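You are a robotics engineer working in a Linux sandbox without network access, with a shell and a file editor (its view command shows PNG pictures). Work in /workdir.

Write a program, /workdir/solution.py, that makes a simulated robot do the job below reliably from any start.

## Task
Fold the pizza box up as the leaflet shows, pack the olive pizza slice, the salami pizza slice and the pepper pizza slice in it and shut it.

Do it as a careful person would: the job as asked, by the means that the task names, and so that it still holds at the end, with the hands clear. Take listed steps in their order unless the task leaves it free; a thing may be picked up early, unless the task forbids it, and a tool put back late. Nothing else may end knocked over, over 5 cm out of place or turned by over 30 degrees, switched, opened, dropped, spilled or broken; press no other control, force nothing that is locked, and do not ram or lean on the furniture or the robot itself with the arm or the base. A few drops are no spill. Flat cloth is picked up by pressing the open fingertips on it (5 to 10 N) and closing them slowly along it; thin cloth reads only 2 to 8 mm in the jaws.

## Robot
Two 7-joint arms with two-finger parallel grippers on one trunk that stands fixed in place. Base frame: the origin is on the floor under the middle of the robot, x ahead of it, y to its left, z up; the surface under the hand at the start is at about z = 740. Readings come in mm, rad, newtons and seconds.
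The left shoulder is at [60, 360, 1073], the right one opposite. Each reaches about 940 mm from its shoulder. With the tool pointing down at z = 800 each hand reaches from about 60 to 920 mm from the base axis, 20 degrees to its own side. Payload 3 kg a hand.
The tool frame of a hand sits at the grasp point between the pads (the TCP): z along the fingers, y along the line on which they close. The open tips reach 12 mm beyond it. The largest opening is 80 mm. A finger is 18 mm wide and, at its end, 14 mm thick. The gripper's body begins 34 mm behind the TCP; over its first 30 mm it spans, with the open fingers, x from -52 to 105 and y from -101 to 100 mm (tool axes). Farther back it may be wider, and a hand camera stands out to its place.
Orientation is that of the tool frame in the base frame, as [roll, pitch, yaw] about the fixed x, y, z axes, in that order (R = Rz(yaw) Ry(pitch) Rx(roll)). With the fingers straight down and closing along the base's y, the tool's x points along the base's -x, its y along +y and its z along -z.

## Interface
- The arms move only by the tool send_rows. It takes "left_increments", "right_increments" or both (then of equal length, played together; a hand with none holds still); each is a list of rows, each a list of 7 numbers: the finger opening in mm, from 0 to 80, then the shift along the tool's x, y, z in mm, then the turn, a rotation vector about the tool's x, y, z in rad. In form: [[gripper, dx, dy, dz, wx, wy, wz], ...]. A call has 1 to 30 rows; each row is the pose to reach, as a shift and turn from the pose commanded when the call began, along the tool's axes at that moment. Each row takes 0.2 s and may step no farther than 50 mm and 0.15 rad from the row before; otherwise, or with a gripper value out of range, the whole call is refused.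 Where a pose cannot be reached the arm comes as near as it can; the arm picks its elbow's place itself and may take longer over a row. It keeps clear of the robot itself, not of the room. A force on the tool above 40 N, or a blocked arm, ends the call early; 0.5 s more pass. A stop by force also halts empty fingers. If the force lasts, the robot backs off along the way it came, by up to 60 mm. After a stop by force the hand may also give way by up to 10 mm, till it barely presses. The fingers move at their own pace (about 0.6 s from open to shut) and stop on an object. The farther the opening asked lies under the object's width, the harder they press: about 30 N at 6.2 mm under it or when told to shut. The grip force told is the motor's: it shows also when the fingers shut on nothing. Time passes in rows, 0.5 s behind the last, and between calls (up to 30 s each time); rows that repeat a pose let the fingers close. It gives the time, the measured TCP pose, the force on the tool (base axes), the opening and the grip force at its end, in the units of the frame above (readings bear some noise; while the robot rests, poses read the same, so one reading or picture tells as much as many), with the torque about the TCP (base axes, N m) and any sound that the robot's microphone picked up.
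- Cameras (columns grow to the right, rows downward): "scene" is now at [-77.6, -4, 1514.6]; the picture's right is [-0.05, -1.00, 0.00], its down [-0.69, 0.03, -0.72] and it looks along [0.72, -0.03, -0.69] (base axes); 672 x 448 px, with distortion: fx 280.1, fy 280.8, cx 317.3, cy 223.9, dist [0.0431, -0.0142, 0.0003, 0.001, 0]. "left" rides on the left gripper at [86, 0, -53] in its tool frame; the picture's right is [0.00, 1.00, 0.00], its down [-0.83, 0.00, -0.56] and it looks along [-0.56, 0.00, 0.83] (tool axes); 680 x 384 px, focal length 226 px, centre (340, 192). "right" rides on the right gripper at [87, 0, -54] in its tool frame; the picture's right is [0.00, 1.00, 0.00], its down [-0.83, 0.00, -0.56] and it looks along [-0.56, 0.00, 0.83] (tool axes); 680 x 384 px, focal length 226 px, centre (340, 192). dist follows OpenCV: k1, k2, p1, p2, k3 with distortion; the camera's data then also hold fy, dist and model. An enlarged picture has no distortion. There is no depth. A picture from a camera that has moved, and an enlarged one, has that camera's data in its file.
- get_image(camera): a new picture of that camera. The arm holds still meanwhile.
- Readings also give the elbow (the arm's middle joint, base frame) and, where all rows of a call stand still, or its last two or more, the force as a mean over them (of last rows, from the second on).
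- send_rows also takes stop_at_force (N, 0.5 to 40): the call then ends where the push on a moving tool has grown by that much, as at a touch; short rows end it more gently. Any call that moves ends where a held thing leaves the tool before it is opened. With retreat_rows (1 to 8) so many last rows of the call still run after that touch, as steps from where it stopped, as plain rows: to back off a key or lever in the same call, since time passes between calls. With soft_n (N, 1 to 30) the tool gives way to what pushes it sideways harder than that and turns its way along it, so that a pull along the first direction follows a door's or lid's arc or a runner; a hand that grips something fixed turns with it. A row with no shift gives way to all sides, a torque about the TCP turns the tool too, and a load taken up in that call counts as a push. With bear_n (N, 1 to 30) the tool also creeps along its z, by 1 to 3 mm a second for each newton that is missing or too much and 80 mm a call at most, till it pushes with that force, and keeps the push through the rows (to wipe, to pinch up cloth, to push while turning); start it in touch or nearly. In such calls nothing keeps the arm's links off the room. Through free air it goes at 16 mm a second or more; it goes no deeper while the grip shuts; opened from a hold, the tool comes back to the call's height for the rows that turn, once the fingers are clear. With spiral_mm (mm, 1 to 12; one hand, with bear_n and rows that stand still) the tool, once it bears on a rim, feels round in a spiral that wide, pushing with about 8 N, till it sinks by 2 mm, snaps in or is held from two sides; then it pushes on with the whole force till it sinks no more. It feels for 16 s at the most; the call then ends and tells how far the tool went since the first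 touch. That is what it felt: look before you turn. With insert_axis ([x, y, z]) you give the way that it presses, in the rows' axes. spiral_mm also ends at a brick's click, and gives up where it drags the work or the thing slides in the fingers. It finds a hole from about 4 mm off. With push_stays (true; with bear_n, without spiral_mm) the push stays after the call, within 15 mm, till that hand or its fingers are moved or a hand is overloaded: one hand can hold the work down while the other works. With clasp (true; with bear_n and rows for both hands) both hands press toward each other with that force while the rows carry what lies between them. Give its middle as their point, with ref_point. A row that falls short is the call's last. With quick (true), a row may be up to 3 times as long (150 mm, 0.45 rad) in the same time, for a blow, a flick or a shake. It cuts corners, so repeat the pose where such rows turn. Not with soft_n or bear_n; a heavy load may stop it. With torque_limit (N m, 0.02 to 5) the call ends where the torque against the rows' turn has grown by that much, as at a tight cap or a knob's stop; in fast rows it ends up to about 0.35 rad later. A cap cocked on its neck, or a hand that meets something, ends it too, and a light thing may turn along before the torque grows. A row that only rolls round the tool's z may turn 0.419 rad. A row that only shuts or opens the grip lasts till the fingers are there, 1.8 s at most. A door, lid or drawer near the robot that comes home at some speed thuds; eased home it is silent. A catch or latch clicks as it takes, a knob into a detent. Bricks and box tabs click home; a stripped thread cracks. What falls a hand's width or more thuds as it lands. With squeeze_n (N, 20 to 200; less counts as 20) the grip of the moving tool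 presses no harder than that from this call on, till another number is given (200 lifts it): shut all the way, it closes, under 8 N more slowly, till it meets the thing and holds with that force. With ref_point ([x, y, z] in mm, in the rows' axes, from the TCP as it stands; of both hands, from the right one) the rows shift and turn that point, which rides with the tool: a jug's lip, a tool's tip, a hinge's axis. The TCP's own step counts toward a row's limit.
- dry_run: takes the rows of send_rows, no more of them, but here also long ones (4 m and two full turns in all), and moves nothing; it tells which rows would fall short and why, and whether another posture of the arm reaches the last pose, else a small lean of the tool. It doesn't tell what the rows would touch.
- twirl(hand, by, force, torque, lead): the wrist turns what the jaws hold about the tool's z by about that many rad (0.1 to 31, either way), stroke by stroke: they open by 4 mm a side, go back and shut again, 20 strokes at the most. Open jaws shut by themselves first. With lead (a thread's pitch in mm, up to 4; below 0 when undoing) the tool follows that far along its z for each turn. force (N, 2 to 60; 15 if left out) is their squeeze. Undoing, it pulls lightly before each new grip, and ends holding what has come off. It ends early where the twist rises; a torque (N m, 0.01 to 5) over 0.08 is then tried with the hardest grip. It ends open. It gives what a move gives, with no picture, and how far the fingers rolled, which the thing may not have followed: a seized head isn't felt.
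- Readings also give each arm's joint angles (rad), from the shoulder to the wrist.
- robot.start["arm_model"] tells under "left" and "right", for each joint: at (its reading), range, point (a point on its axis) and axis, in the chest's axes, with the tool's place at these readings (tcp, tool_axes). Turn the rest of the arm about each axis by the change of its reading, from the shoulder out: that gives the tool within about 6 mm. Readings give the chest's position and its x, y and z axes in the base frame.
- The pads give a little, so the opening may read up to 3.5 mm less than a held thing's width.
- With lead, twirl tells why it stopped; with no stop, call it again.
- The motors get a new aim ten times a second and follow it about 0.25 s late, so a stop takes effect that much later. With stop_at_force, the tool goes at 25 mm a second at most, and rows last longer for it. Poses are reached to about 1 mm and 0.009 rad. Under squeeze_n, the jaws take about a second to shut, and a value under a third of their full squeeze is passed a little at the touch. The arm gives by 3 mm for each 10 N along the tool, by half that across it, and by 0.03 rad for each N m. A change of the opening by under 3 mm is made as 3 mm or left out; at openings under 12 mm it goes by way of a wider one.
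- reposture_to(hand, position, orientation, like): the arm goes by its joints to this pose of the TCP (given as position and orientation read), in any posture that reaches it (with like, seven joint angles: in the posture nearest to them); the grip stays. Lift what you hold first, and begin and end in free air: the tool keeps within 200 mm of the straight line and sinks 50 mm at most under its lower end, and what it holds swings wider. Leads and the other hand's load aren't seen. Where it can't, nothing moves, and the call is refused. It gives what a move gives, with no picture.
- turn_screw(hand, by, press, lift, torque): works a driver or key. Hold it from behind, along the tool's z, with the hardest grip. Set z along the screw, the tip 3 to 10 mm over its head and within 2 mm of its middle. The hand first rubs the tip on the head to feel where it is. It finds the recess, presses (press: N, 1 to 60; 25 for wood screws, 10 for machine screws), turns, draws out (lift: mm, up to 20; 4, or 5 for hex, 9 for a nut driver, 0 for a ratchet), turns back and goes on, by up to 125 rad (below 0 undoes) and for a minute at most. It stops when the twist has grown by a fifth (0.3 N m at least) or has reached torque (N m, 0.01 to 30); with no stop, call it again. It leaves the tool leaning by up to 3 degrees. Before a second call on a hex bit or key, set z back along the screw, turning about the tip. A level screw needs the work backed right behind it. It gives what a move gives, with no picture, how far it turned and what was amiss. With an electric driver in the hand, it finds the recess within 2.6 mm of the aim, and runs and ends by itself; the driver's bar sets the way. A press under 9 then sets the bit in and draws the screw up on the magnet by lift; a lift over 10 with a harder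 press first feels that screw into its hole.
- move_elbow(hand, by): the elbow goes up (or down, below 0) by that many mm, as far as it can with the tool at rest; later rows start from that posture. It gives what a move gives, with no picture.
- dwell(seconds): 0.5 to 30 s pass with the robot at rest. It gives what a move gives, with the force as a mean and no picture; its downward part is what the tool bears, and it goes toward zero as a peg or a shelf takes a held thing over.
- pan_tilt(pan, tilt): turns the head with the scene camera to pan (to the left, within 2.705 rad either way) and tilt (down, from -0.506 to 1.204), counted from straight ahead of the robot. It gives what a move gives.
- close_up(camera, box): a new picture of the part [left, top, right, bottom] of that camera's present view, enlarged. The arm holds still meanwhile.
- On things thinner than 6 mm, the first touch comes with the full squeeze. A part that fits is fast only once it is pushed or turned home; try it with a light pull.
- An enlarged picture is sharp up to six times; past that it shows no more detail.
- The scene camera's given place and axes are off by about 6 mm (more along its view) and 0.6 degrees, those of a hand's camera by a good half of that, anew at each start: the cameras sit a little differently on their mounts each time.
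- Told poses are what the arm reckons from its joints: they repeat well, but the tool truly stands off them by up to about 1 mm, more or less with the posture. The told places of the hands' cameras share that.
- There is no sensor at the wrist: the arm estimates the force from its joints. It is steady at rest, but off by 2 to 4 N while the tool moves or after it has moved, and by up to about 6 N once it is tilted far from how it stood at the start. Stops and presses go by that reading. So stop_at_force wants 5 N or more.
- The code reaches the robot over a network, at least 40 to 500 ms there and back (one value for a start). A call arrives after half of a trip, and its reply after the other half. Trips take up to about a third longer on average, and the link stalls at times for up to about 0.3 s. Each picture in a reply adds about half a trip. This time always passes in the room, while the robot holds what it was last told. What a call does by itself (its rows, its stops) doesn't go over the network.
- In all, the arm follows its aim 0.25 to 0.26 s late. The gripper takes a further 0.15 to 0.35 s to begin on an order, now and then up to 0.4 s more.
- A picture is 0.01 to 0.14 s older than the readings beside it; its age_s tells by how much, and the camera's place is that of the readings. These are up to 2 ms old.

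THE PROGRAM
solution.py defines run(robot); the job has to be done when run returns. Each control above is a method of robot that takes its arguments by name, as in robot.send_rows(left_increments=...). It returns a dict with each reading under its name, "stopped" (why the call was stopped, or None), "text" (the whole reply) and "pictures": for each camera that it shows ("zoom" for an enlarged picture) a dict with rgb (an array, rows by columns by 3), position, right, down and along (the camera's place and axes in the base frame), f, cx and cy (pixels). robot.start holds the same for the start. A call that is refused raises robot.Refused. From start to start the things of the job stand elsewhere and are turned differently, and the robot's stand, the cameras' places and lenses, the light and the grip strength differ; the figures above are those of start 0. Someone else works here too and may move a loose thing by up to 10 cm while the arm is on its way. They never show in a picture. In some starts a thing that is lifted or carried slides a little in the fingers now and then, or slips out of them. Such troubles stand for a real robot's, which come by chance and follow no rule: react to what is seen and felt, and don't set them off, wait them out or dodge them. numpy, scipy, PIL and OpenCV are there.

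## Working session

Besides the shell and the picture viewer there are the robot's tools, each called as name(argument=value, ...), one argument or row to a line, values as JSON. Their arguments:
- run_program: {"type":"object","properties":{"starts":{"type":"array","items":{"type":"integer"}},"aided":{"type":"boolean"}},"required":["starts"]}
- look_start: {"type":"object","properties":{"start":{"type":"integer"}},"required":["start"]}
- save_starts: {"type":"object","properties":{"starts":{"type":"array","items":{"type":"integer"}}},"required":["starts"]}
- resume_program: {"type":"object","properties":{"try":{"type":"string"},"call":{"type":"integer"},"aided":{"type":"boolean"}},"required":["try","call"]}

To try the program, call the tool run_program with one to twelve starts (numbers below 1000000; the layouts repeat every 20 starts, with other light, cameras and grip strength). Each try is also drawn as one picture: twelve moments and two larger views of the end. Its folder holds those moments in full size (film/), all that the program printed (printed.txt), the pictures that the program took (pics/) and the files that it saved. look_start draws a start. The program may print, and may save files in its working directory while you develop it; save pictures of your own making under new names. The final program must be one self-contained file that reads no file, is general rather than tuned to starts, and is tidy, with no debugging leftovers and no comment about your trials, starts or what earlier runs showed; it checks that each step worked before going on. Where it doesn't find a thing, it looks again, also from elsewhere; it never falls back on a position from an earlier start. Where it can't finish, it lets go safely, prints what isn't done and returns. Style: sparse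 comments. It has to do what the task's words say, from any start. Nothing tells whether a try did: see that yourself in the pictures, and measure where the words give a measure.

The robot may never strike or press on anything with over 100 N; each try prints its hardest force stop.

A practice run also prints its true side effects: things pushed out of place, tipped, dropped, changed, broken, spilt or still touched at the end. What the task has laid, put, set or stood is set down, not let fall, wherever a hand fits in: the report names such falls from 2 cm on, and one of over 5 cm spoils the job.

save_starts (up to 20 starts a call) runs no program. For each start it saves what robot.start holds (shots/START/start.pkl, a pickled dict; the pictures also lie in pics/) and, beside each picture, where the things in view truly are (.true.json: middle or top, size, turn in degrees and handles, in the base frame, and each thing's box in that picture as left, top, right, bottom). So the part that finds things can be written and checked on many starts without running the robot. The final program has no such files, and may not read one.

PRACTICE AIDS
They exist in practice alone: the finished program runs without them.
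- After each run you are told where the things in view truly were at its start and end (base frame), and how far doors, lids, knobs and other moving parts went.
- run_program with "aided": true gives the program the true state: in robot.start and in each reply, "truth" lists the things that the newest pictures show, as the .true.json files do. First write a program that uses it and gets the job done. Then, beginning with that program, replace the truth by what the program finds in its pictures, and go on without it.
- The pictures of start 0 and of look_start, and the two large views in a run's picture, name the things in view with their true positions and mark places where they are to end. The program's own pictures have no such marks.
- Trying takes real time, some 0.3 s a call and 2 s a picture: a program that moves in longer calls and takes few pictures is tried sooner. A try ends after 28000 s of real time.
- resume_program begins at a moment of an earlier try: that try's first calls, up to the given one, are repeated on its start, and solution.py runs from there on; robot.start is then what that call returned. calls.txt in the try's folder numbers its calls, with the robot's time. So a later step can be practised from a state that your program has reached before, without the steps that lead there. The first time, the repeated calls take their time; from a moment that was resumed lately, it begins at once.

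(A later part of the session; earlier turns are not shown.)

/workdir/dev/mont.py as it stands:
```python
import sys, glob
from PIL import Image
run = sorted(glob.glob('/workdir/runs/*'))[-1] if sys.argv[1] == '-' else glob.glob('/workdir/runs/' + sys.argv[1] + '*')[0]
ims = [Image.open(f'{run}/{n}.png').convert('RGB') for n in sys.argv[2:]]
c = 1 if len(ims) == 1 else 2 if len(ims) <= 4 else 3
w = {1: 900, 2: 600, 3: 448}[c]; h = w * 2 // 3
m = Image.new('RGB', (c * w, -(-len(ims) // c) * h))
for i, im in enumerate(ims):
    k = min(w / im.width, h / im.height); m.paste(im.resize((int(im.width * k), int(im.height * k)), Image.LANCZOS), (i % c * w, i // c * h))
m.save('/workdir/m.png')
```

```bash
cd /workdir && sed -n 60,150p runs/089_start28505/calls.txt | awk '{printf "%s %s %s | ", $1,$2,$4} END{print ""}'; ls runs/089_start28505/pics | grep png | tr '\n' ' '; ls runs/089_start28505/film; cat dev/hooks.py
```

```text
60 132.6 close_up | 61 137.3 send_rows | 62 140.2 send_rows | 63 141.8 send_rows | 64 145.2 send_rows | 65 147.8 send_rows | 66 152.4 send_rows | 67 154.0 dwell | 68 158.3 send_rows | 69 158.4 close_up | 70 158.6 get_image | 71 160.2 send_rows | 72 162.2 send_rows | 73 164.1 send_rows | 74 166.5 send_rows | 75 168.5 send_rows | 76 174.0 send_rows | 77 176.4 send_rows | 78 176.5 close_up | 79 176.7 get_image | 80 179.3 send_rows | 81 181.1 send_rows | 82 187.8 send_rows | 83 189.2 send_rows | 84 194.1 send_rows | 85 196.1 send_rows | 86 199.9 send_rows | 87 200.7 send_rows | 88 204.9 send_rows | 89 207.6 send_rows | 90 209.8 send_rows | 91 212.6 send_rows | 92 213.9 send_rows | 93 216.6 reposture_to | 94 221.4 send_rows | 95 223.5 reposture_to | 96 223.7 close_up | 97 223.8 get_image | 98 224.0 get_image | 99 257.3 send_rows | 100 257.4 close_up | 101 261.8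 send_rows | 102 263.9 send_rows | 103 266.5 send_rows | 104 267.8 send_rows | 105 271.9 reposture_to | 106 272.0 close_up | 107 272.2 get_image | 108 272.5 get_image | 109 298.2 send_rows | 110 298.4 close_up | 111 302.6 send_rows | 112 305.5 send_rows | 113 308.3 send_rows | 114 309.6 send_rows | 115 313.5 reposture_to | 116 313.7 close_up | 117 313.9 get_image | 118 314.1 get_image | 119 346.1 send_rows | 120 346.2 close_up | 121 351.1 send_rows | 122 353.9 send_rows | 123 357.5 send_rows | 124 358.7 send_rows | 125 362.6 reposture_to | 126 362.8 close_up | 127 363.0 get_image | 128 363.1 get_image | 129 390.4 send_rows | 130 390.6 close_up | 131 395.4 send_rows | 132 397.1 send_rows | 133 399.9 send_rows | 134 401.2 send_rows | 135 405.2 reposture_to | 136 405.3 close_up | 137 405.5 get_image | 138 405.7 get_image | 139 437.4 send_rows | 140 437.6 close_up | 141 442.6 send_rows | 142 445.3 send_rows | 143 448.3 send_rows | 144 449.5 send_rows | 145 453.6 reposture_to | 
000_left.png 000_right.png 000_scene.png 005_scene.png 006_zoom.png 009_left.png 010_right.png 012_left.png 013_right.png 017_zoom.png 018_zoom.png 019_zoom.png 023_zoom.png 030_zoom.png 034_zoom.png 040_zoom.png 044_zoom.png 052_zoom.png 060_zoom.png 069_zoom.png 070_right.png 074_zoom.png 079_zoom.png 091_zoom.png 092_left.png 101_zoom.png 102_left.png 123_zoom.png 124_left.png 126_right.png 129_zoom.png 136_zoom.png 137_left.png 138_right.png 141_zoom.png 147_zoom.png 148_left.png 149_right.png 153_zoom.png 159_zoom.png 160_left.png 161_right.png 164_zoom.png 170_zoom.png 171_left.png 172_right.png 175_zoom.png 00_0s.png
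01_13s.png
02_36s.png
03_58s.png
04_79s.png
05_108s.png
06_132s.png
07_169s.png
08_200s.png
09_257s.png
10_346s.png
11_454s.png


# ---- dev hooks
import pickle, time, traceback
from PIL import Image
np.set_printoptions(precision=1, suppress=True, linewidth=220)
TN = {'front': 'front wall', 'top': 'wall top', 'inner': 'inner wall', 'back': 'back wall', 'lid': 'lid', 'flap': 'lid flap'}
for s_, n_ in ((-1, 'right'), (1, 'left')):
    TN['side', s_] = n_ + ' side'; TN['wing', s_] = n_ + ' lid wing'; TN['ear', s_, 1] = n_ + ' front ear'; TN['ear', s_, -1] = n_ + ' back ear'
def ab(k): return k if isinstance(k, str) else k[0][0] + ('n' if k[1] < 0 else 'f') + ('' if len(k) < 3 else 'F' if k[2] > 0 else 'B')
class Spy:
    def __init__(s, robot): s.r = robot; s.start = robot.start; s.Refused = robot.Refused; s.T = {}; s.n = 0; s.log = open('log.txt', 'w'); s.k = 0
    def __getattr__(s, name):
        def f(**kw):
            r = getattr(s.r, name)(**kw); s.n += 1
            for t in r.get('truth') or []: s.T[t['name'].replace('pizza box ', '')] = t
            if name == 'send_rows':
                s.say('  mv', [(h[0], len(kw[h + '_increments']), vec(*r[h + '_position']), vec(*r[h + '_ft_force']), r[h + '_finger_gap'], r[h + '_finger_force']) for h in HANDS if h + '_increments' in kw], r['time_s'])
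            if r.get('stopped'): s.say('   stop:', r['stopped'][:90], loud='left the tool' not in r['stopped'])
            for line in r.get('text', '').split('\n'):
                if 'out of reach' in line or line.startswith('heard'): s.say('   !', line.replace('out of reach, approached as far as the arm can', 'OOR')[:170], loud='click, click' not in line)
            return r
        return f
    def say(s, *a, loud=False):
        t = ' '.join(map(str, a)).replace('array', ''); s.log.write(f'[{s.n}] {t}\n'); s.log.flush()
        if loud: print(t)
_view, _look = Workplace.view, Workplace.look
def view(self, camera, around=None):
    v = _view(self, camera, around); self.robot.__dict__.setdefault('views', []).append((camera, v)); return v
def look(self, doubts=None, cameras=(), shapes=({},)):
    kw = dict(shapes=shapes)
    R = self.robot; R.T = {}; R.views = []; before = dict(self.state); t0 = time.process_time(); err = None
    try: out = _look(self, doubts, cameras, **kw)
    except Failed as e: err = e
    R.k += 1; s = self.state; T = R.T
    pickle.dump(dict(views=[(c, {**v.picture, 'rgb': cv2.imencode('.png', v.rgb)[1]}, v.mount.copy(), v.blockers) for c, v in R.views], before=before, after=dict(s), doubts=doubts, truth=T, holder=self.holder, fixed=set(self.fixed), kw=kw), open(f'look{R.k:03d}.pkl', 'wb'))
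    t = T.get('pizza box'); d = f"d=({s['x'] - t['centre'][0]:.1f},{s['y'] - t['centre'][1]:.1f},{(s['yaw'] - t['yaw']) % 360 - 180:.1f}) tilt={t.get('tilt')}" if t else ''
    ang = ' '.join(f"{ab(k)}={s[k]:.0f}" + (f"/{T[TN[k]]['now']:.0f}" if TN[k] in T else '') for k in NAMES[1:] if abs(s[k]) > 3 or abs(T.get(TN[k], {}).get('now', 0)) > 3)
    bad = err or any(TN[k] in T and abs(T[TN[k]]['now'] - s[k]) > (4 if k in ('back', 'lid') else 13) for k in NAMES[1:]) or t and np.hypot(s['x'] - t['centre'][0], s['y'] - t['centre'][1]) > 4.5 or (not err and out > 20)
    R.say(f"L{R.k} {sys._getframe(1).f_code.co_name} ({s['x']:.0f},{s['y']:.0f},{s['yaw']:.0f}) {d} ok={self.share:.2f} n={len(R.views)} {ang} {time.process_time() - t0:.1f}s", 'LOST' if err else '', loud=LOUD > 1)
    if LOUD == 1 and bad: print(f"L{R.k} {sys._getframe(1).f_code.co_name} {d} ok={self.share:.2f}", 'LOST' if err else f'moved={out:.0f}', *[f"{ab(k)}={s[k]:.0f}/{T[TN[k]]['now']:.0f}" for k in NAMES[1:] if TN[k] in T and abs(T[TN[k]]['now'] - s[k]) > 4])
    if err: raise err
    return out
import sys
def probe(self, tag, cams=None):
    R = self.robot
    if tag.startswith('width'): return R.say(tag)
    if not PROBE: return
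    R.T = {}; st = sys._getframe(1).f_code.co_name; R.p = R.__dict__.get('p', 0) + 1
    if not any(p in (st, tag) for p in PROBE): return
    for c in cams or (['left'] if 'front' in st else ['right', 'scene']):
        v = self.close_up() if c == 'scene' else self.view(c); Image.fromarray(v.rgb).save(f'p{R.p}{c[0]}.png')
    T = R.T; Q, t = stand(self.state)['base']; b = T.get('pizza box')
    R.say(f'  P{R.p} {tag}', f"box{(vec(*b['centre']) - t) @ Q}" if b else '', ' '.join(f"{ab(k)}={T[TN[k]]['now']:.1f}" for k in NAMES[1:] if abs(T.get(TN[k], {}).get('now', 0)) > 3 and st != 'lay' and (st not in ('shut', 'lower_lid', 'tuck_flap') or k in ('back', 'lid') or k[0] == 'wing' or k[0] == 'ear' and k[2] < 0)),
          *[f"{k[0]}{(vec(*T[k + ' pizza slice']['centre']) - t) @ Q}" for k in KINDS if st == 'lay' and k + ' pizza slice' in T], *[f"|{h[0]}{(self.arms.pose(h)[0] + 12 * self.arms.pose(h)[1][:, 2] - t) @ Q} F{self.arms.force(h) @ Q} g{self.arms.gap(h)}/{self.arms.reading[h + '_finger_force']}" for h in HANDS if h != self.holder and (st not in ('shut', 'lower_lid', 'tuck_flap') or h == 'right')], f"tilt={b.get('tilt')}" if b else '', loud=True)
_fs = find_slices
def find_slices(view, around, reach):
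    f = _fs(view, around, reach); R = SPY[0]; R.f = R.__dict__.get('f', 0) + 1; T = {k: R.T.get(k + ' pizza slice') for k in KINDS}
    pickle.dump(dict(pic={**view.picture, 'rgb': cv2.imencode('.png', view.rgb)[1]}, mount=view.mount, around=around, reach=reach, truth=T), open(f'sl{R.f:03d}.pkl', 'wb'))
    R.say(f'S{R.f}', sys._getframe(1).f_code.co_name, *[f"{k[0]}{m[:3] - T[k]['centre']}{(m[3] - T[k]['yaw'] + 90) % 180 - 90:.0f} {m[4:]}/{T[k].get('tilt')}" if T[k] else f'{k[0]}@{m}' for k, m in f.items()], loud=LOUD > 1)
    return f
SPY = []
_clear = Job.clear
def clear(self):
    R = self.robot; R.c = R.__dict__.get('c', 0) + 1; R.T = {}
    if self.wide:
        Image.fromarray(self.close_up(60).rgb).save(f'fail{R.c}.png'); T = R.T; b = T.get('pizza box')
        R.say(f'FAIL{R.c} n={R.n}', b and (b['centre'], b['yaw'], b.get('tilt')), [(k[0], self.local(vec(*t['centre'])).round(), t['yaw'], t.get('tilt')) for k, t in T.items() if 'slice' in k] if self.state['wing', 1] > 40 else ' '.join(f"{ab(k)}={T[TN[k]]['now']:.0f}" for k in NAMES[1:] if abs(T.get(TN[k], {}).get('now', 0)) > 3), loud=True)
    return _clear(self)
Job.clear = clear
Workplace.probe = probe
Arms.force = lambda self, hand: vec(*self.reading[hand + '_ft_force'])
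Workplace.view, Workplace.look = view, look
_carry_go = Arms.go
DROPS = []
def go(self, left=None, right=None, **kw):
    fr = sys._getframe(1); names = []
    while fr: names.append(fr.f_code.co_name); fr = fr.f_back
    job = JOB[0]
    if DROPS and 'lay' in names and left and job.taken_from:
        poses = self.fill({'left': left}, 3, 2); n = SPY[0].__dict__.get('lays', 0)
        if DROPS[0] is not None:
            for i, q in enumerate(poses):
                if DROPS[0](*job.local(q['left'][0])):
                    DROPS.pop(0); DROPS.insert(0, None); P = [w['left'] for w in poses]
                    _carry_go(self, left=P[i % 6:i + 1:6] + jaws(58, 2), **kw); self.robot.dwell(seconds=.52); g = q['left'][2]
                    _carry_go(self, left=jaws(g, 1)); SPY[0].say('DROP at', job.local(q['left'][0]), loud=True); break
    return _carry_go(self, left, right, **kw)
_lay = Job.lay
def lay(self, place):
    try: return _lay(self, place)
    finally:
        if DROPS: DROPS.pop(0)
        SPY[0].say('lay', place, loud=LOUD > 1)
Arms.go, Job.lay, JOB = go, lay, []
RNG = np.random.default_rng(3)
def jolt():
    a = RNG.uniform(0, 360); return RNG.uniform(60, 100) * vec(cos(a), sin(a))
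def fake(self):
    if FAKE and not self.holder:
        d = jolt(); self.state['x'] += d[0]; self.state['y'] += d[1]; self.state['yaw'] += RNG.uniform(-12, 12); SPY[0].say('FAKE', sys._getframe(2).f_code.co_name, d, loud=True)
_ap, _de, _tk, _pk = Workplace.approach, Job.drag_to_edge, Job.take, Job.pack
def approach(self, *a, **k): fake(self); return _ap(self, *a, **k)
def drag_to_edge(self):
    if not SPY[0].__dict__.get('dragged'): SPY[0].dragged = 1; fake(self)
    return _de(self)
def take(self, kind, found):
    if FAKE: d = jolt(); d[0] = -abs(d[0]); found[kind][:2] += d; found[kind][3] += RNG.uniform(-25, 25); SPY[0].say('FAKE take', d, loud=True)
    return _tk(self, kind, found)
def pack(self):
    global FAKE
    if FAKE and not SPY[0].__dict__.get('shoved'):
        SPY[0].shoved = 1; FAKE = 0; old = {k: self.state[k] for k in POSE}; sh = SHOULDER['left']; SHOULDER['left'] = (-500, 360, 1073)
        self.hold('left'); SHOULDER['left'] = sh; self.place((old['x'] + 88, old['y'] - 45, old['yaw'] + 10)); self.let_go(); self.state.update(old); SPY[0].say('SHOVED', loud=True)
        self.look(); self.for_packing(); FAKE = 1
    return _pk(self)
Workplace.approach, Job.drag_to_edge, Job.take = approach, drag_to_edge, take
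STEPS = [(w, pack if f is _pk else f, *r) for w, f, *r in STEPS]
def run(robot):
    robot = Spy(robot); job = Job(robot); SPY.append(robot); JOB.append(job)
    if RESUME:
        d = pickle.load(open(RESUME, 'rb')); aim = d.pop('aim'); wide = d.pop('wide'); job.__dict__.update(d); job.wide = View(wide, job.mounts['scene'])
        job.arms.aim = aim
        if 'fixed' not in d and job.state['front'] > 80: job.fix({**FRONTS[-1], NEAR: 89.3, FAR: 89.8, ('ear', 1, 1): 90, ('ear', -1, 1): 90})
    for name in STAGES:
        try:
            if DIRECT: getattr(job, name)()
            else: attempt(job, *[p[1:] for p in STEPS if p[1].__name__ == name][0])
        except Exception as e:
            print('ABORT', name, repr(e), [(f.name, f.lineno) for f in traceback.extract_tb(e.__traceback__)][1:], job.arms.reading['left_joint angles'], job.arms.reading['right_joint angles'])
            if job.wide: Image.fromarray(job.close_up().rgb).save('abort.png')
            return
        job.arms.reading = robot.dwell(seconds=.51)
        pickle.dump({**{k: v for k, v in job.__dict__.items() if k not in ('robot', 'arms', 'wide')}, 'aim': job.arms.aim, 'wide': job.wide.picture}, open(f'ck_{name}.pkl', 'wb'))
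        robot.say(f'== {name} t={job.arms.reading["time_s"]:.0f} n={robot.n}' + (f' edge={job.edge} tray={job.tray_side:.0f}' if name == 'survey' else ''), loud=LOUD > 1 or name == STAGES[-1])
```

```bash
cd /workdir && python3 dev/mont.py 089_start28505 pics/101_zoom pics/102_left film/08_200s pics/123_zoom pics/124_left pics/126_right pics/129_zoom pics/136_zoom pics/141_zoom
```

```text
(no output)
```

View /workdir/m.png

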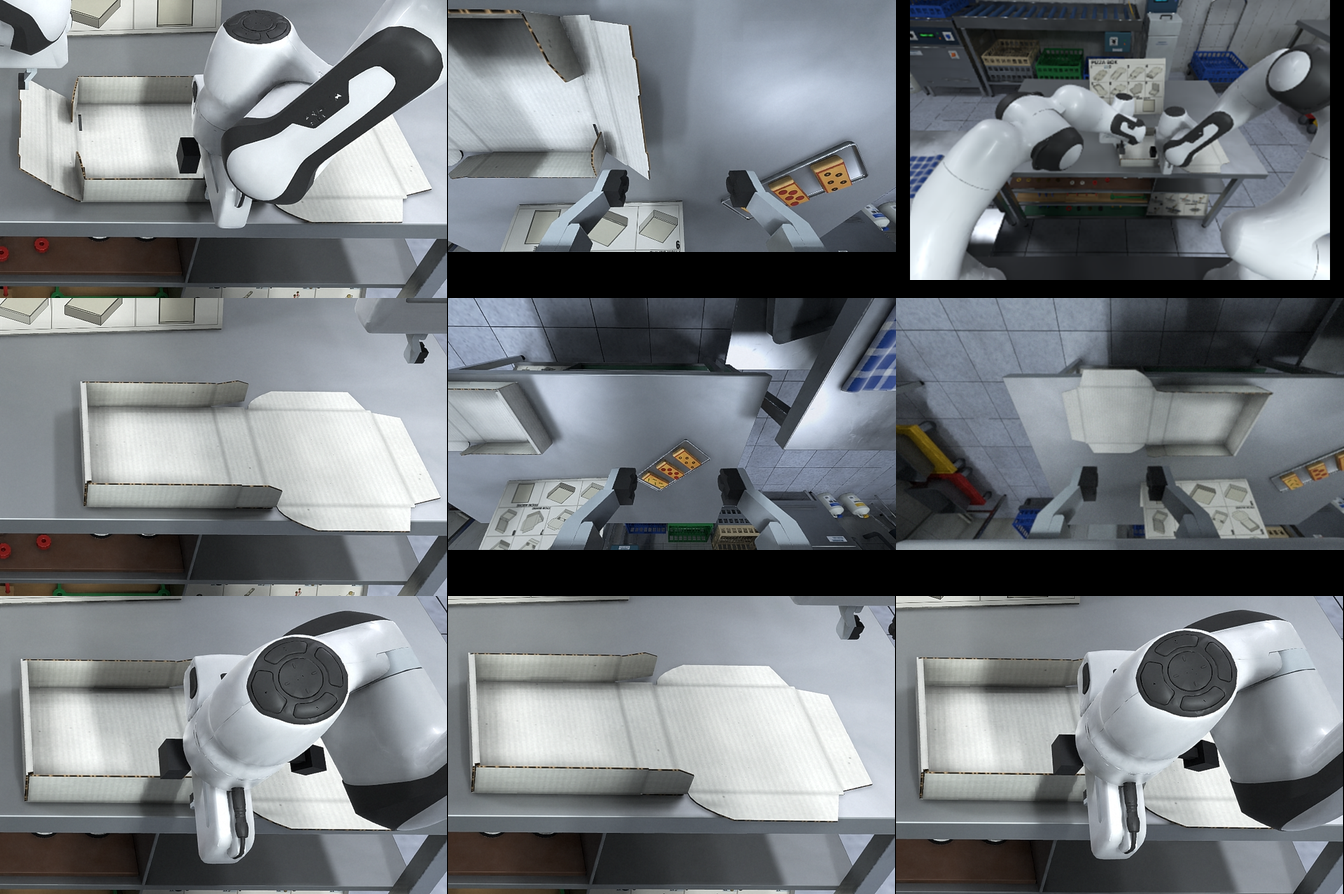

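```bash
cd /workdir
TRIES=3 python3 dev/build.py ":roll_front+" 2
```

```text
(no output)
```

run_program(
  starts=[28505],
  aided=true,
)

```text
start 28505: the program ran to its end; ended at 320 s after 123 calls; force stops 2, the hardest at 51 N; side effects: none; picture: runs/090_start28505/film.png
truly, at the start (base frame, mm): pizza box middle [653.0, 34.0, 741.0], turned -174.0 degrees; olive pizza slice middle [787.0, 383.0, 753.0], turned -137.0 degrees; pizza box inside top [654.0, 33.0, 743.0], turned -174.0 degrees; salami pizza slice middle [848.0, 325.0, 753.0], turned -134.0 degrees; pepper pizza slice middle [908.0, 267.0, 753.0], turned -131.0 degrees; pizza box back wall middle [667.0, -97.0, 741.0], turned to -0.0 degrees (shut 90.0, open 0.0); pizza box right back ear middle [541.0, -110.0, 741.0], turned to 0.0 degrees (shut 90.0, open 0.0); pizza box lid middle [680.0, -223.0, 741.0], turned to 0.0 degrees (shut 90.0, open 0.0); pizza box right lid wing middle [564.0, -239.0, 741.0], turned to 0.0 degrees (shut 90.0, open 0.0); pizza box left back ear middle [793.0, -84.0, 741.0], turned to 0.0 degrees (shut 90.0, open 0.0); pizza box right side middle [527.0, 21.0, 741.0], turned to 0.0 degrees (shut 90.0, open 0.0); pizza box left lid wing middle [797.0, -215.0, 741.0], turned to 0.0 degrees (shut 90.0, open 0.0); pizza box right front ear middle [513.0, 153.0, 741.0], turned to -0.0 degrees (shut 90.0, open 0.0); pizza box left side middle [780.0, 48.0, 741.0], turned to 0.0 degrees (shut 90.0, open 0.0); pizza box lid flap middle [693.0, -345.0, 741.0], turned to 0.0 degrees (shut 90.0, open 0.0); pizza box inner wall middle [634.0, 223.0, 741.0], turned to 0.0 degrees (shut 90.0, open 0.0)
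truly, at the end (base frame, mm): pizza box middle [647.0, -171.0, 742.0], turned 180.0 degrees; olive pizza slice middle [787.0, 383.0, 753.0], turned -137.0 degrees; pizza box inside top [647.0, -172.0, 743.0], turned 180.0 degrees; salami pizza slice middle [848.0, 325.0, 753.0], turned -134.0 degrees; pepper pizza slice middle [908.0, 267.0, 753.0], turned -131.0 degrees; pizza box right back ear middle [546.0, -302.0, 767.0], turned to 0.0 degrees (shut 90.0, open 0.0); pizza box right side middle [547.0, -170.0, 767.0], turned to 91.5 degrees (shut 90.0, open 0.0); pizza box back wall middle [647.0, -303.0, 741.0], turned to -0.0 degrees (shut 90.0, open 0.0); pizza box right front ear middle [576.0, -67.0, 766.0], turned to 89.6 degrees (shut 90.0, open 0.0); pizza box right lid wing middle [530.0, -433.0, 742.0], turned to 0.5 degrees (shut 90.0, open 0.0); pizza box inner wall middle [648.0, -71.0, 768.0], turned to 96.9 degrees (shut 90.0, open 0.0); pizza box wall top middle [648.0, -67.0, 793.0], turned to 82.2 degrees (shut 90.0, open 0.0); pizza box front wall middle [648.0, -64.0, 767.0], turned to 89.5 degrees (shut 90.0, open 0.0); pizza box lid middle [647.0, -430.0, 741.0], turned to 0.0 degrees (shut 90.0, open 0.0); pizza box left side middle [749.0, -171.0, 767.0], turned to 89.0 degrees (shut 90.0, open 0.0); pizza box left back ear middle [756.0, -302.0, 767.0], turned to -13.8 degrees (shut 90.0, open 0.0)
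truly, parts that move: pizza box back wall turns from 90 (shut) to 0 (open) degrees: -0 at the start, -4 to 0.6 on the way, -0 at the end; pizza box right back ear turns from 90 (shut) to 0 (open) degrees: 0 at the start, 0 to 0 on the way, 0 at the end; pizza box lid turns from 90 (shut) to 0 (open) degrees: 0 at the start, -2.2 to 0.4 on the way, 0 at the end; pizza box right lid wing turns from 90 (shut) to 0 (open) degrees: 0 at the start, 0 to 0.5 on the way, 0.5 at the end; pizza box left back ear turns from 90 (shut) to 0 (open) degrees: 0 at the start, -33 to 0.1 on the way, -13.8 at the end; pizza box right side turns from 90 (shut) to 0 (open) degrees: 0 at the start, 0 to 91.5 on the way, 91.5 at the end; pizza box left lid wing turns from 90 (shut) to 0 (open) degrees: 0 at the start, 0 to 0.2 on the way, 0.2 at the end; pizza box right front ear turns from 90 (shut) to 0 (open) degrees: -0 at the start, -0.8 to 145.6 on the way, 89.6 at the end
.3,0.7,-0.2) tilt=0 ok=0.86 n=1 back=-3/-4 lid=-3 sn=70/69 sf=59/60 0.6s 
L7 fold_far_side (602,-170,-90) d=(0.1,0.1,-0.1) tilt=0 ok=0.90 n=1 back=-2/-4 lid=-4 sn=70/69 sf=84/85 wf=3 efF=-13/-14 efB=-15/-14 0.6s 
== fold_far_side t=102 n=49
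L8 fold_ear (603,-170,-90) d=(-0.2,-0.0,-0.1) tilt=0 ok=0.90 n=2 back=-3/-4 lid=-4 sn=70/69 sf=84/84 wf=4 efF=78/78 efB=-15/-14 0.8s 
L9 bring (633,-171,0) d=(0.3,-0.7,0.2) tilt=0 ok=0.93 n=1 sn=70/69 sf=84/84 efF=78/78 efB=-15/-14 0.5s 
L10 approach (636,-170,0) d=(2.3,-0.4,0.4) tilt=0 ok=0.95 n=1 sn=59/60 sf=86/84 efF=78/78 efB=-15/-14 3.7s 
L11 fold_ear (637,-170,0) d=(1.4,-1.0,0.4) tilt=0 ok=0.93 n=2 sn=88/87 enF=78/78 sf=85/84 efF=78/78 efB=-13 0.8s 
== fold_front_ears t=165 n=74
L12 raise_front (639,-170,1) d=(1.7,-0.9,-0.3) tilt=0 ok=0.95 n=2 front=34/35 sn=88/87 enF=82/82 sf=82/80 efF=79/79 efB=-13 2.0s 
== raise_front t=186 n=84
   ! left hand OOR: row 1 (row 1: the arm can't take that pose from this posture; short by 0.0 mm and 0.052 rad)
roll_front: a pose is out of reach
FAIL1 n=99 ([637.0, -170.0, 742.0], -179.0, 0) front=90 top=82 inner=97 sn=89 enF=90 sf=89 efF=90
L13 attempt (621,-173,0) d=(-0.1,-0.7,0.1) tilt=0 ok=0.78 n=3 front=87 top=81 inner=108 sn=51/89 enF=90 sf=88 efF=89 efB=-14/-14 33.8s 
L14 approach (621,-173,0) d=(-0.2,-1.0,0.0) tilt=0 ok=0.89 n=1 front=87/90 top=81/82 inner=108/97 sn=50/89 enF=91/90 sf=88/89 efF=89 efB=-14/-14 3.2s 
   stop: stopped in row 6 (right hand): the force on the tool passed its limit at 51 N (the reading
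roll_front: stopped in row 6 (right hand): the force on the tool passed its limit at 51 N (the readings are from after the stop); the commanded pose is now the measured one
FAIL2 n=112 ([634.0, -171.0, 742.0], 180.0, 0) front=90 top=82 inner=97 sn=89 enF=90 sf=89 efB=-14
L15 attempt (635,-172,-0) d=(0.9,-1.0,-0.1) tilt=0 ok=0.75 n=3 front=88 top=89 inner=99 sn=49/89 enF=89 sf=89 efF=90 efB=-14/-14 23.4s 
L16 approach (635,-171,-0) d=(0.9,-0.2,-0.0) tilt=0 ok=0.91 n=1 front=89/90 top=88/82 inner=99/97 sn=49/89 enF=89/90 sf=89/89 efF=90 efB=-14/-14 3.2s 
   stop: stopped in row 6 (right hand): the force on the tool passed its limit at 51 N (the reading
roll_front: stopped in row 6 (right hand): the force on the tool passed its limit at 51 N (the readings are from after the stop); the commanded pose is now the measured one
ABORT roll_front Failed() [('attempt', 1424)] [0.033, -0.37, 0.037, 2.491, 0.014, 1.019, 0.061] [-0.288, 0.438, 0.496, 2.489, -2.649, 0.581, 1.136]
```

```bash
cd /workdir && sed -n '/== raise_front/,/L13/p' runs/090_start28505/log.txt | cut -c1-220; grep -h "edge=" runs/090_start28505/log.txt; cat src/b_see.py
```

```text
[84] == raise_front t=186 n=84
[85]   mv [('r', 1, ([ 536.3, -241.3,  781.2]), ([0.4, 1.1, 0.4]), 3.0, 44.0)] 186.4
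[86]   mv [('l', 6, ([635.4, 108.6, 789.7]), ([-0.7, -0.1, -0.3]), 69.9, 0.2)] 188.2
[87]   mv [('l', 30, ([638.6, -58.2, 827.8]), ([-0.4,  4.3,  3.1]), 69.6, 0.0)] 194.9
[88]   mv [('l', 4, ([638.4, -64.4, 806.2]), ([-0.7,  3.4,  5.9]), 69.6, 0.1)] 196.3
[89]   mv [('l', 21, ([637.5, -72.1, 792.6]), ([-1.7, -0.4,  5.1]), 40.3, 0.0)] 201.2
[90]   mv [('l', 7, ([638.6, -72. , 785.7]), ([-1.4, -2.1, -1.1]), 23.7, 3.8)] 203.8
[90]    stop: stopped in row 7 (left hand): the held thing left the tool; the commanded pose is now the 
[91]   mv [('l', 2, ([639. , -72.3, 784. ]), ([-1.1, -1.9, -0.2]), 23.7, 3.1)] 205.5
[91]    stop: stopped in row 2 (left hand): the held thing left the tool; the commanded pose is now the 
[92]   mv [('l', 1, ([638.5, -72.1, 783. ]), ([-0.6, -0.6, -0.4]), 23.3, 3.1)] 207.0
[92]    stop: stopped in row 1 (left hand): the held thing left the tool; the commanded pose is now the 
[93]   mv [('l', 1, ([638.5, -72.4, 782.8]), ([-0.6,  0.4,  4.5]), 23.3, 2.1)] 207.9
[94]   mv [('l', 13, ([638. , -69.9, 766.4]), ([ 1.6, -0.5,  1.9]), 18.9, 4.7)] 211.3
[94]    stop: stopped in row 13 (left hand): the held thing left the tool; the commanded pose is now the
[95]   mv [('l', 1, ([638.1, -70.4, 766.3]), ([-0.2,  1.8,  3.2]), 18.9, 5.0)] 212.1
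[96]   mv [('l', 18, ([637.4, -65.8, 766.8]), ([ 1.7,  1.5, -1. ]), 9.2, 42.7)] 216.3
[97]   mv [('l', 10, ([638.8, -67.4, 767. ]), ([1. , 4.1, 3.7]), 11.5, 44.4)] 219.0
[97]    ! heard: click, click
[98]   mv [('l', 7, ([639.6, -67.5, 767.8]), ([-0.1, -0.3, -1. ]), 35.5, 0.1)] 221.1
[98]    ! left hand OOR: row 1 (row 1: the arm can't take that pose from this posture; short by 0.0 mm and 0.052 rad)
[99] FAIL1 n=99 ([637.0, -170.0, 742.0], -179.0, 0) front=90 top=82 inner=97 sn=89 enF=90 sf=89 efF=90
[100]   mv [('l', 9, ([637.5, -77.6, 834.5]), ([-1. , -0.2, -1.4]), 57.7, 0.1)] 224.3
[101]   mv [('l', 3, ([636.9, -77.7, 934.4]), ([-0.7, -0.2, -1.2]), 57.7, 0.2)] 225.5
[103]   mv [('r', 13, ([ 487.2, -242.4,  882.4]), ([0.8, 1.4, 0.5]), 35.9, 0.1)] 232.3
[107] L13 attempt (621,-173,0) d=(-0.1,-0.7,0.1) tilt=0 ok=0.78 n=3 front=87 top=81 inner=108 sn=51/89 enF=90 sf=88 efF=89 efB=-14/-14 33.8s 
[18] == survey t=24 n=18 edge=501.0 tray=177


# ---------------------------------------------------------------- seeing

class View:
    """A picture with its camera, corrected by the mount error found for that camera."""

    def __init__(self, picture, mount, blockers=()):
        self.picture, self.mount, self.blockers = picture, mount, blockers
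        self.rgb = picture['rgb']
        self.told = np.column_stack([picture[k] for k in ('right', 'down', 'along')])
        self.light = cv2.GaussianBlur(np.log(self.rgb.mean(2, dtype=np.float32) + 20), (0, 0), .8)
        self.maps = {}

    @property
    def eye(self):
        return self.picture['position'] + self.told @ self.mount[:3]

    @property
    def axes(self):
        return self.told @ cv2.Rodrigues(np.radians(self.mount[3:]))[0]

    def project(self, points):
        c = (points - self.eye) @ self.axes
        xy = c[..., :2] / np.maximum(c[..., 2:], 1)
        p = self.picture
        if 'dist' in p:
            r2 = np.minimum((xy ** 2).sum(-1, keepdims=True), 3)
            xy = xy * (1 + p['dist'][0] * r2 + p['dist'][1] * r2 ** 2)
        return xy * (p['f'], p.get('fy', p['f'])) + (p['cx'] - .5, p['cy'] - .5)

    def inside(self, uv, margin=6):
        return (uv > margin).all(-1) & (uv < vec(*self.light.shape[::-1]) - margin - 1).all(-1)

    def sample(self, image, uv):
        uv = uv.astype(np.float32)
        return cv2.remap(image, uv[..., 0], uv[..., 1], cv2.INTER_LINEAR, borderMode=cv2.BORDER_REPLICATE)

    def plan(self, image, xs, ys, z):
        """The picture laid out on a level plane, rows along x."""
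        return self.sample(image, self.project(grid(xs, ys, z)))

    def clear(self, points):
        """Which points no arm hides."""
        ok = np.ones(len(points), bool)
        ray = points - self.eye
        for a, b, radius in self.blockers:
            balls = np.linspace(a, b, int(np.linalg.norm(b - a) / (.6 * radius)) + 2) - self.eye
            k = np.clip(ray @ balls.T / (ray ** 2).sum(1)[:, None], 0, 1)
            ok &= (np.linalg.norm(k[..., None] * ray[:, None] - balls, axis=2) > radius).all(1)
        return ok

    def steps(self, spread):
        """For twelve directions, where the picture darkens that way within `spread` pixels."""
        if 0 not in self.maps:
            gx, gy = (cv2.Sobel(self.light, cv2.CV_32F, *d) / -8 for d in ((1, 0), (0, 1)))
            size = np.hypot(gx, gy)
            along = [gx * float(cos(a)) + gy * float(sin(a)) for a in range(0, 360, 30)]
            self.maps[0] = np.array([np.clip(g * 16 - .15, 0, 1) * (g > .9 * size) for g in along], np.float32)
        if spread not in self.maps:
            disc = cv2.getStructuringElement(cv2.MORPH_ELLIPSE, (2 * spread + 1,) * 2)
            self.maps[spread] = np.array([cv2.blur(cv2.dilate(m, disc), (3, 3)) for m in self.maps[0]])
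        return self.maps[spread]

    def response(self, uv, normal, either, spread):
        way = np.round(np.degrees(np.arctan2(normal[:, 1], normal[:, 0])) / 30).astype(int)
        ok = self.inside(uv, 1)
        u, v = np.moveaxis(np.round(uv * ok[..., None]).astype(int), -1, 0)
        maps = self.steps(spread)
        return np.where(ok, np.maximum(maps[way % 12, v, u], maps[(way + 6 * either) % 12, v, u]), .3)


class Outline:
    """The card's edges that a view should show in a given state.

    The picture darkens along an edge's normal; cut edges show as dark strips. Where `either`
    is set, the face may be in shade and the step may go either way.
    """

    def __init__(self, view, state):
        self.view = view
        R, t = self.panels(state)
        point = np.einsum('nij,nj->ni', R[OWNER], POINT) + t[OWNER]
        tangent, out = (np.einsum('nij,nj->ni', R[OWNER], v) for v in (TANGENT, OUTWARD))
        face = FACE[:, None] * R[OWNER, :, 2]
        sight = unit(view.eye - point)
        across = unit(np.cross(tangent, sight))
        across *= np.sign((across * out).sum(1))[:, None]
        scale = np.linalg.norm(view.project(point + across) - view.project(point), axis=1)
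        width = 2 * HALF * scale * (face * across).sum(1)
        strip = ((out * sight).sum(1) > 0) & (abs(width) > .8)
        lit = face[:, 2] > .95
        behind = (across * np.einsum('nij,nj->ni', R[PARENT], OUTWARD)).sum(1)
        ok = np.where(FACE == 0, behind < -.1, (face * sight).sum(1) > 0) & ((across * out).sum(1) > .1)
        ok |= strip & (face[:, 2] > -.95)
        across[strip] *= -np.sign(width[strip, None])
        offset = HALF * np.where(FACE[:, None] == 0, across, face)
        point += offset
        uv = view.project(point)
        along = view.project(point + tangent) - uv
        normal = unit(along[:, ::-1] * (1, -1))
        normal *= np.sign(((view.project(point + across) - uv) * normal).sum(1))[:, None]
        keep = np.flatnonzero(ok & view.inside(uv) & (np.linalg.norm(along, axis=1) > .2))
        keep = keep[view.clear(point[keep])]
        for k, name in enumerate(NAMES):
            start, way = (point[keep] - t[k]) @ R[k], sight[keep] @ R[k]
            reach = (HALF - start[:, 2]) / np.where(abs(way[:, 2]) < 1e-3, 1e-3, way[:, 2])
            inward, limit = BORDERS[name]
            hit = ((start + reach[:, None] * way) @ inward.T > limit - 1).all(1)
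            keep = keep[~(hit & (reach > 1) & (OWNER[keep] != k) & (PARENT[keep] != k))]
        self.owner, self.uv, self.normal, self.point, self.scale, self.either = (
            a[keep] for a in (OWNER, uv, normal, point, scale, ~strip & ~lit))
        self.local = POINT[keep] + np.einsum('nji,nj->ni', R[self.owner], offset[keep])

    def snap(self, reach):
        """Offset along each normal to the likeliest step, and whether there is one."""
        at = np.arange(-reach - 1, reach + 1.1, .5)
        line = self.uv[:, None] + at[:, None] * self.normal[:, None]
        side = self.normal[:, None, ::-1] * (1.3, -1.3)
        profile = sum(self.view.sample(self.view.light, line + k * side) for k in (-1, 0, 1)) / 3
        fall, at = profile[:, :-2] - profile[:, 2:], at[2:-2]
        fall[self.either] = abs(fall[self.either])
        a, b, c = fall[:, :-2], fall[:, 1:-1], fall[:, 2:]
        merit = (b >= a) * (b > c) * (b > .014) * np.minimum(b, .09) * np.exp(-(at / reach) ** 2)
        best = np.arange(len(line)), merit.argmax(1)
        return at[best[1]] + .25 * (a - c)[best] / np.minimum((a - 2 * b + c)[best], -1e-6), merit[best] > 0

    @staticmethod
    def panels(state):
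        return (np.array(column) for column in zip(*map(stand(state).get, NAMES)))

    def slide(self, state):
        """How far each edge point moves along its normal in another state."""
        R, t = self.panels(state)
        uv = self.view.project(np.einsum('nij,nj->ni', R[self.owner], self.local) + t[self.owner])
        return ((uv - self.uv) * self.normal).sum(1)


def search_pose(view, state, reach, turn, step, panels=NAMES):
    """The best place of the card, taken as rigid and judged by those panels, on a grid round its present one."""
    edges = Outline(view, state)
    every = np.flatnonzero(np.isin(edges.owner, [NAMES.index(name) for name in panels]))
    if len(every) < 20:
        return state
    every = every[::max(len(every) // 180, 1)]
    middle = edges.point.mean(0)
    points, normal, either = edges.point[every] - middle, edges.normal[every], edges.either[every]
    grid = np.arange(-reach, reach + step / 2, step)
    shifts = np.stack(np.broadcast_arrays(grid[:, None], grid[None], 0), -1).reshape(-1, 3)
    spread = int(np.ceil(.6 * step * np.median(edges.scale)))
    best = -1, 0, shifts[0]
    for a in np.linspace(-turn, turn, 2 * int(turn / (.3 * step)) + 3):
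        Q = rot(EZ, a)
        uv = view.project(points @ Q.T + middle + shifts[:, None])
        score = view.response(uv, normal @ Q[:2, :2], either, spread).mean(1)
        score -= .02 * ((shifts ** 2).sum(1) / reach ** 2 + (a / turn) ** 2)
        if score.max() > best[0]:
            best = score.max(), a, shifts[score.argmax()]
    _, a, shift = best
    x, y, _ = rot(EZ, a) @ (vec(state['x'], state['y'], TABLE) - middle) + middle + shift
    return {**state, 'x': x, 'y': y, 'yaw': state['yaw'] + a}


def merit(views, state):
    edges = [Outline(view, state) for view in views]
    return sum((e.view.response(e.uv, e.normal, e.either, 2) - .4).sum() for e in edges)


def search_angle(views, state, name, reach):
    """The crease angle, within reach of the expected one, that the pictures bear out best."""
    step = 1 if name in ('back', 'lid') else 3
    best = max(np.arange(-reach, reach + step / 2, step),
               key=lambda a: merit(views, {**state, name: state[name] + a}) - 2.5 * (a / reach) ** 2)
    return {**state, name: state[name] + best}


def refine(views, state, expected, doubt, mounts=(), reaches=(6, 4, 3, 2, 2)):
    """Robust fit of the state to the edges; mounts lists (mount error, its doubt) to be fitted along."""
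    state, free = dict(state), list(doubt)
    weight = 1 / np.concatenate([list(doubt.values()), *[d for _, d in mounts]]) ** 2
    for reach in reaches:
        H = np.diag(weight)
        g = weight * np.concatenate([[expected[k] - state[k] for k in free], *[-m for m, _ in mounts]])
        for view in views:
            edges = Outline(view, state)
            if len(edges.uv) < 3:
                continue
            offset, found = edges.snap(reach)
            J = [edges.slide({**state, k: state[k] + .1}) * 10 for k in free]
            for mount, _ in mounts:
                for i in range(6):
                    mount[i] += .1
                    J.append(edges.slide(state) * 10)
                    mount[i] -= .1
            J = np.array(J)
            w = found / (1 + (offset / (.4 * reach)) ** 2) ** 2 / (1 + edges.scale ** 2)
            H += (J * w) @ J.T
            g += (J * w) @ offset
        change = np.linalg.solve(H, g)
        for k, d in zip(free, change):
            state[k] += d
        for (mount, _), d in zip(mounts, change[len(free):].reshape(-1, 6)):
            mount += d
    return state


def agreement(views, state):
    """Share and number of the expected edge points that the pictures show."""
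    hits = []
    for view in views:
        edges = Outline(view, state)
        if len(edges.uv):
            offset, found = edges.snap(3)
            hits.extend(found & (abs(offset) < .8 + edges.scale))
    return np.mean(hits) if hits else 0, sum(hits)


def table_edge(views, state):
    """x of the table's near edge: the one straight step that all views agree on."""
    xs, ys = np.arange(400., 640), np.arange(-420., 260, 4)
    points = np.stack(np.broadcast_arrays(xs[:, None], ys[None], TABLE), -1)
    R, t = stand(state)['base']
    local = (points - t) @ R
    bare = (abs(local[..., 0]) > 158) | (abs(local[..., 1] + 92) > 315)
    total = np.zeros(len(xs))
    for view in views:
        step = np.gradient(view.plan(view.light, xs, ys, TABLE), axis=0)
        seen = bare & view.inside(view.project(points))
        total += [min(abs(np.median(row[ok])), .06) if ok.sum() > 12 else 0 for row, ok in zip(step, seen)]
    return xs[np.convolve(total, np.hanning(7), 'same').argmax()]
```

```bash
cd /workdir && awk '$2>214 && $2<226' runs/090_start28505/calls.txt; grep -l "can't take that pose" runs/*/log.txt | tail -30; grep -h "OOR" runs/0[6-9]*/log.txt | cut -c1-200 | tail -30
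cat > solution.py <<'E'
def run(robot):
    print(robot.start['text'])
    print(robot.start['arm_model']['left']['range'] if 'arm_model' in robot.start else '')
E
```

```text
96 216.3 s send_rows
97 219.0 s send_rows
98 221.1 s send_rows
99 221.2 s close_up
100 224.3 s send_rows
101 225.5 s send_rows
runs/090_start28505/log.txt
[38]    ! left hand OOR: row 14 (row 14: the arm is stretched; short by 38.0 mm and 0.087 rad)
[40]    ! left hand OOR: row 5 (row 5: the arm is stretched; short by 12.0 mm and 0.0 rad)
[41]    ! left hand OOR: row 1 (row 1: the arm is stretched; short by 12.0 mm and 0.0 rad)
[46]    ! left hand OOR: row 14 (row 14: the arm is stretched; short by 38.0 mm and 0.087 rad)
[48]    ! left hand OOR: row 5 (row 5: the arm is stretched; short by 12.0 mm and 0.0 rad)
[49]    ! left hand OOR: row 1 (row 1: the arm is stretched; short by 23.0 mm and 0.0 rad)
[54]    ! left hand OOR: row 14 (row 14: the arm is stretched; short by 38.0 mm and 0.087 rad)
[56]    ! left hand OOR: row 6 (row 6: the arm is stretched; short by 12.0 mm and 0.0 rad)
[57]    ! left hand OOR: row 1 (row 1: the arm is stretched; short by 23.0 mm and 0.0 rad)
[62]    ! left hand OOR: row 14 (row 14: the arm is stretched; short by 38.0 mm and 0.087 rad)
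[64]    ! left hand OOR: row 5 (row 5: the arm is stretched; short by 12.0 mm and 0.0 rad)
[65]    ! left hand OOR: row 1 (row 1: the arm is stretched; short by 23.0 mm and 0.0 rad)
[70]    ! left hand OOR: row 14 (row 14: the arm is stretched; short by 38.0 mm and 0.087 rad)
[72]    ! left hand OOR: row 5 (row 5: the arm is stretched; short by 12.0 mm and 0.0 rad)
[73]    ! left hand OOR: row 1 (row 1: the arm is stretched; short by 23.0 mm and 0.0 rad)
[78]    ! left hand OOR: row 14 (row 14: the arm is stretched; short by 38.0 mm and 0.087 rad)
[80]    ! left hand OOR: row 5 (row 5: the arm is stretched; short by 12.0 mm and 0.0 rad)
[81]    ! left hand OOR: row 1 (row 1: the arm is stretched; short by 21.0 mm and 0.0 rad)
[86]    ! left hand OOR: row 14 (row 14: the arm is stretched; short by 38.0 mm and 0.087 rad)
[46]    ! left hand OOR: row 13 (row 13: the arm is stretched; short by 6.0 mm and 0.017 rad)
[48]    ! left hand OOR: row 5 (row 5: the arm is stretched; short by 12.0 mm and 0.0 rad)
[49]    ! left hand OOR: row 1 (row 1: the arm is stretched; short by 21.0 mm and 0.0 rad)
[54]    ! left hand OOR: row 13 (row 13: the arm is stretched; short by 4.0 mm and 0.017 rad)
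[58]    ! left hand OOR: row 2 (row 2: the arm is stretched; short by 11.0 mm and 0.0 rad)
[61]    ! left hand OOR: row 3 (row 3: the arm is stretched; short by 22.0 mm and 0.0 rad)
[66]    ! left hand OOR: row 13 (row 13: the arm is stretched; short by 5.0 mm and 0.017 rad)
[68]    ! left hand OOR: row 5 (row 5: the arm is stretched; short by 11.0 mm and 0.0 rad)
[69]    ! left hand OOR: row 1 (row 1: the arm is stretched; short by 22.0 mm and 0.0 rad)
[74]    ! left hand OOR: row 13 (row 13: the arm is stretched; short by 5.0 mm and 0.017 rad)
[98]    ! left hand OOR: row 1 (row 1: the arm can't take that pose from this posture; short by 0.0 mm and 0.052 rad)
```

resume_program(
  try="090_start28505",
  call=98,
)

```text
start 28505: the program ran to its end; ended at 221 s after 0 calls; force stops 0; side effects: pizza box right side is still touched; picture: runs/091_start28505/film.png
truly, at the start (base frame, mm): pizza box middle [653.0, 34.0, 741.0], turned -174.0 degrees; olive pizza slice middle [787.0, 383.0, 753.0], turned -137.0 degrees; pizza box inside top [654.0, 33.0, 743.0], turned -174.0 degrees; salami pizza slice middle [848.0, 325.0, 753.0], turned -134.0 degrees; pepper pizza slice middle [908.0, 267.0, 753.0], turned -131.0 degrees; pizza box back wall middle [667.0, -97.0, 741.0], turned to -0.0 degrees (shut 90.0, open 0.0); pizza box right back ear middle [541.0, -110.0, 741.0], turned to 0.0 degrees (shut 90.0, open 0.0); pizza box lid middle [680.0, -223.0, 741.0], turned to 0.0 degrees (shut 90.0, open 0.0); pizza box right lid wing middle [564.0, -239.0, 741.0], turned to 0.0 degrees (shut 90.0, open 0.0); pizza box left back ear middle [793.0, -84.0, 741.0], turned to 0.0 degrees (shut 90.0, open 0.0); pizza box right side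 middle [527.0, 21.0, 741.0], turned to 0.0 degrees (shut 90.0, open 0.0); pizza box left lid wing middle [797.0, -215.0, 741.0], turned to 0.0 degrees (shut 90.0, open 0.0); pizza box right front ear middle [513.0, 153.0, 741.0], turned to -0.0 degrees (shut 90.0, open 0.0); pizza box left side middle [780.0, 48.0, 741.0], turned to 0.0 degrees (shut 90.0, open 0.0); pizza box lid flap middle [693.0, -345.0, 741.0], turned to 0.0 degrees (shut 90.0, open 0.0); pizza box inner wall middle [634.0, 223.0, 741.0], turned to 0.0 degrees (shut 90.0, open 0.0)
truly, at the end (base frame, mm): pizza box middle [637.0, -170.0, 742.0], turned -179.0 degrees; olive pizza slice middle [787.0, 383.0, 753.0], turned -137.0 degrees; pizza box inside top [637.0, -171.0, 743.0], turned -179.0 degrees; salami pizza slice middle [848.0, 325.0, 753.0], turned -134.0 degrees; pepper pizza slice middle [908.0, 267.0, 753.0], turned -131.0 degrees; pizza box inner wall middle [636.0, -70.0, 768.0], turned to 96.9 degrees (shut 90.0, open 0.0); pizza box front wall middle [635.0, -63.0, 767.0], turned to 89.5 degrees (shut 90.0, open 0.0); pizza box wall top middle [635.0, -66.0, 793.0], turned to 82.2 degrees (shut 90.0, open 0.0); pizza box right back ear middle [536.0, -302.0, 767.0], turned to 0.0 degrees (shut 90.0, open 0.0); pizza box left front ear middle [708.0, -65.0, 768.0], turned to 89.6 degrees (shut 90.0, open 0.0); pizza box right side middle [535.0, -171.0, 767.0], turned to 88.9 degrees (shut 90.0, open 0.0); pizza box right front ear middle [563.0, -67.0, 768.0], turned to 89.6 degrees (shut 90.0, open 0.0); pizza box back wall middle [638.0, -302.0, 741.0], turned to 0.0 degrees (shut 90.0, open 0.0); pizza box left side middle [739.0, -168.0, 767.0], turned to 89.0 degrees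 (shut 90.0, open 0.0); pizza box right lid wing middle [523.0, -434.0, 742.0], turned to 0.1 degrees (shut 90.0, open 0.0); pizza box lid middle [640.0, -429.0, 741.0], turned to 0.0 degrees (shut 90.0, open 0.0)
truly, parts that move: pizza box back wall turns from 90 (shut) to 0 (open) degrees: -0 at the start, -4 to 0.6 on the way, 0 at the end; pizza box right back ear turns from 90 (shut) to 0 (open) degrees: 0 at the start, 0 to 0 on the way, 0 at the end; pizza box lid turns from 90 (shut) to 0 (open) degrees: 0 at the start, -2.2 to 0.2 on the way, 0 at the end; pizza box right lid wing turns from 90 (shut) to 0 (open) degrees: 0 at the start, 0 to 0.1 on the way, 0.1 at the end; pizza box left back ear turns from 90 (shut) to 0 (open) degrees: 0 at the start, -33 to 0.1 on the way, -13.8 at the end; pizza box right side turns from 90 (shut) to 0 (open) degrees: 0 at the start, 0 to 89.5 on the way, 88.9 at the end; pizza box left lid wing turns from 90 (shut) to 0 (open) degrees: 0 at the start, 0 to 0.2 on the way, 0.2 at the end; pizza box right front ear turns from 90 (shut) to 0 (open) degrees: -0 at the start, -0.8 to 145.6 on the way, 89.6 at the end
time_s: 221.1
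left_position: [639.4, -67.5, 767.8]
left_orientation: [2.984, 0.0, -3.135]
left_ft_force: [-0.1, -0.3, -1.0]
left_wrist_torque: [0.09, -0.02, 0.07]
left_finger_gap: 35.5
left_finger_force: 0.1
left_joint angles: [0.846, 1.019, -0.258, 1.297, 0.122, 0.946, 0.628]
left_elbow: [282.0, 141.2, 1170.0]
left hand out of reach, approached as far as the arm can: row 1 (row 1: the arm can't take that pose from this posture; short by 0.0 mm and 0.052 rad)
right_position: [535.4, -241.9, 780.0]
right_orientation: [-3.121, -0.002, -1.559]
right_ft_force: [-0.2, 0.6, 2.0]
right_wrist_torque: [-0.05, 0.05, 0.13]
right_finger_gap: 3.0
right_finger_force: 43.9
right_joint angles: [-0.428, 0.525, 0.567, 2.365, -0.764, 0.405, -0.789]
right_elbow: [276.8, -410.0, 1311.1]
left joints allow a turn about the tool's z of: [4.712, -1.571]
chest position: [0.2, -0.0, 1072.8]
chest axes: [[1.0, 0.0, 0.0], [0.0, 1.0, 0.0], [0.0, 0.0, 1.0]]
head pan, tilt: [0.002, 0.78]
[[-2.86234, 2.86234], [-1.72788, 1.72788], [-2.86234, 2.86234], [0.10472, 3.03687], [-2.86234, 2.86234], [-0.57596, 3.12414], [-3.64774, 2.07694]]
```

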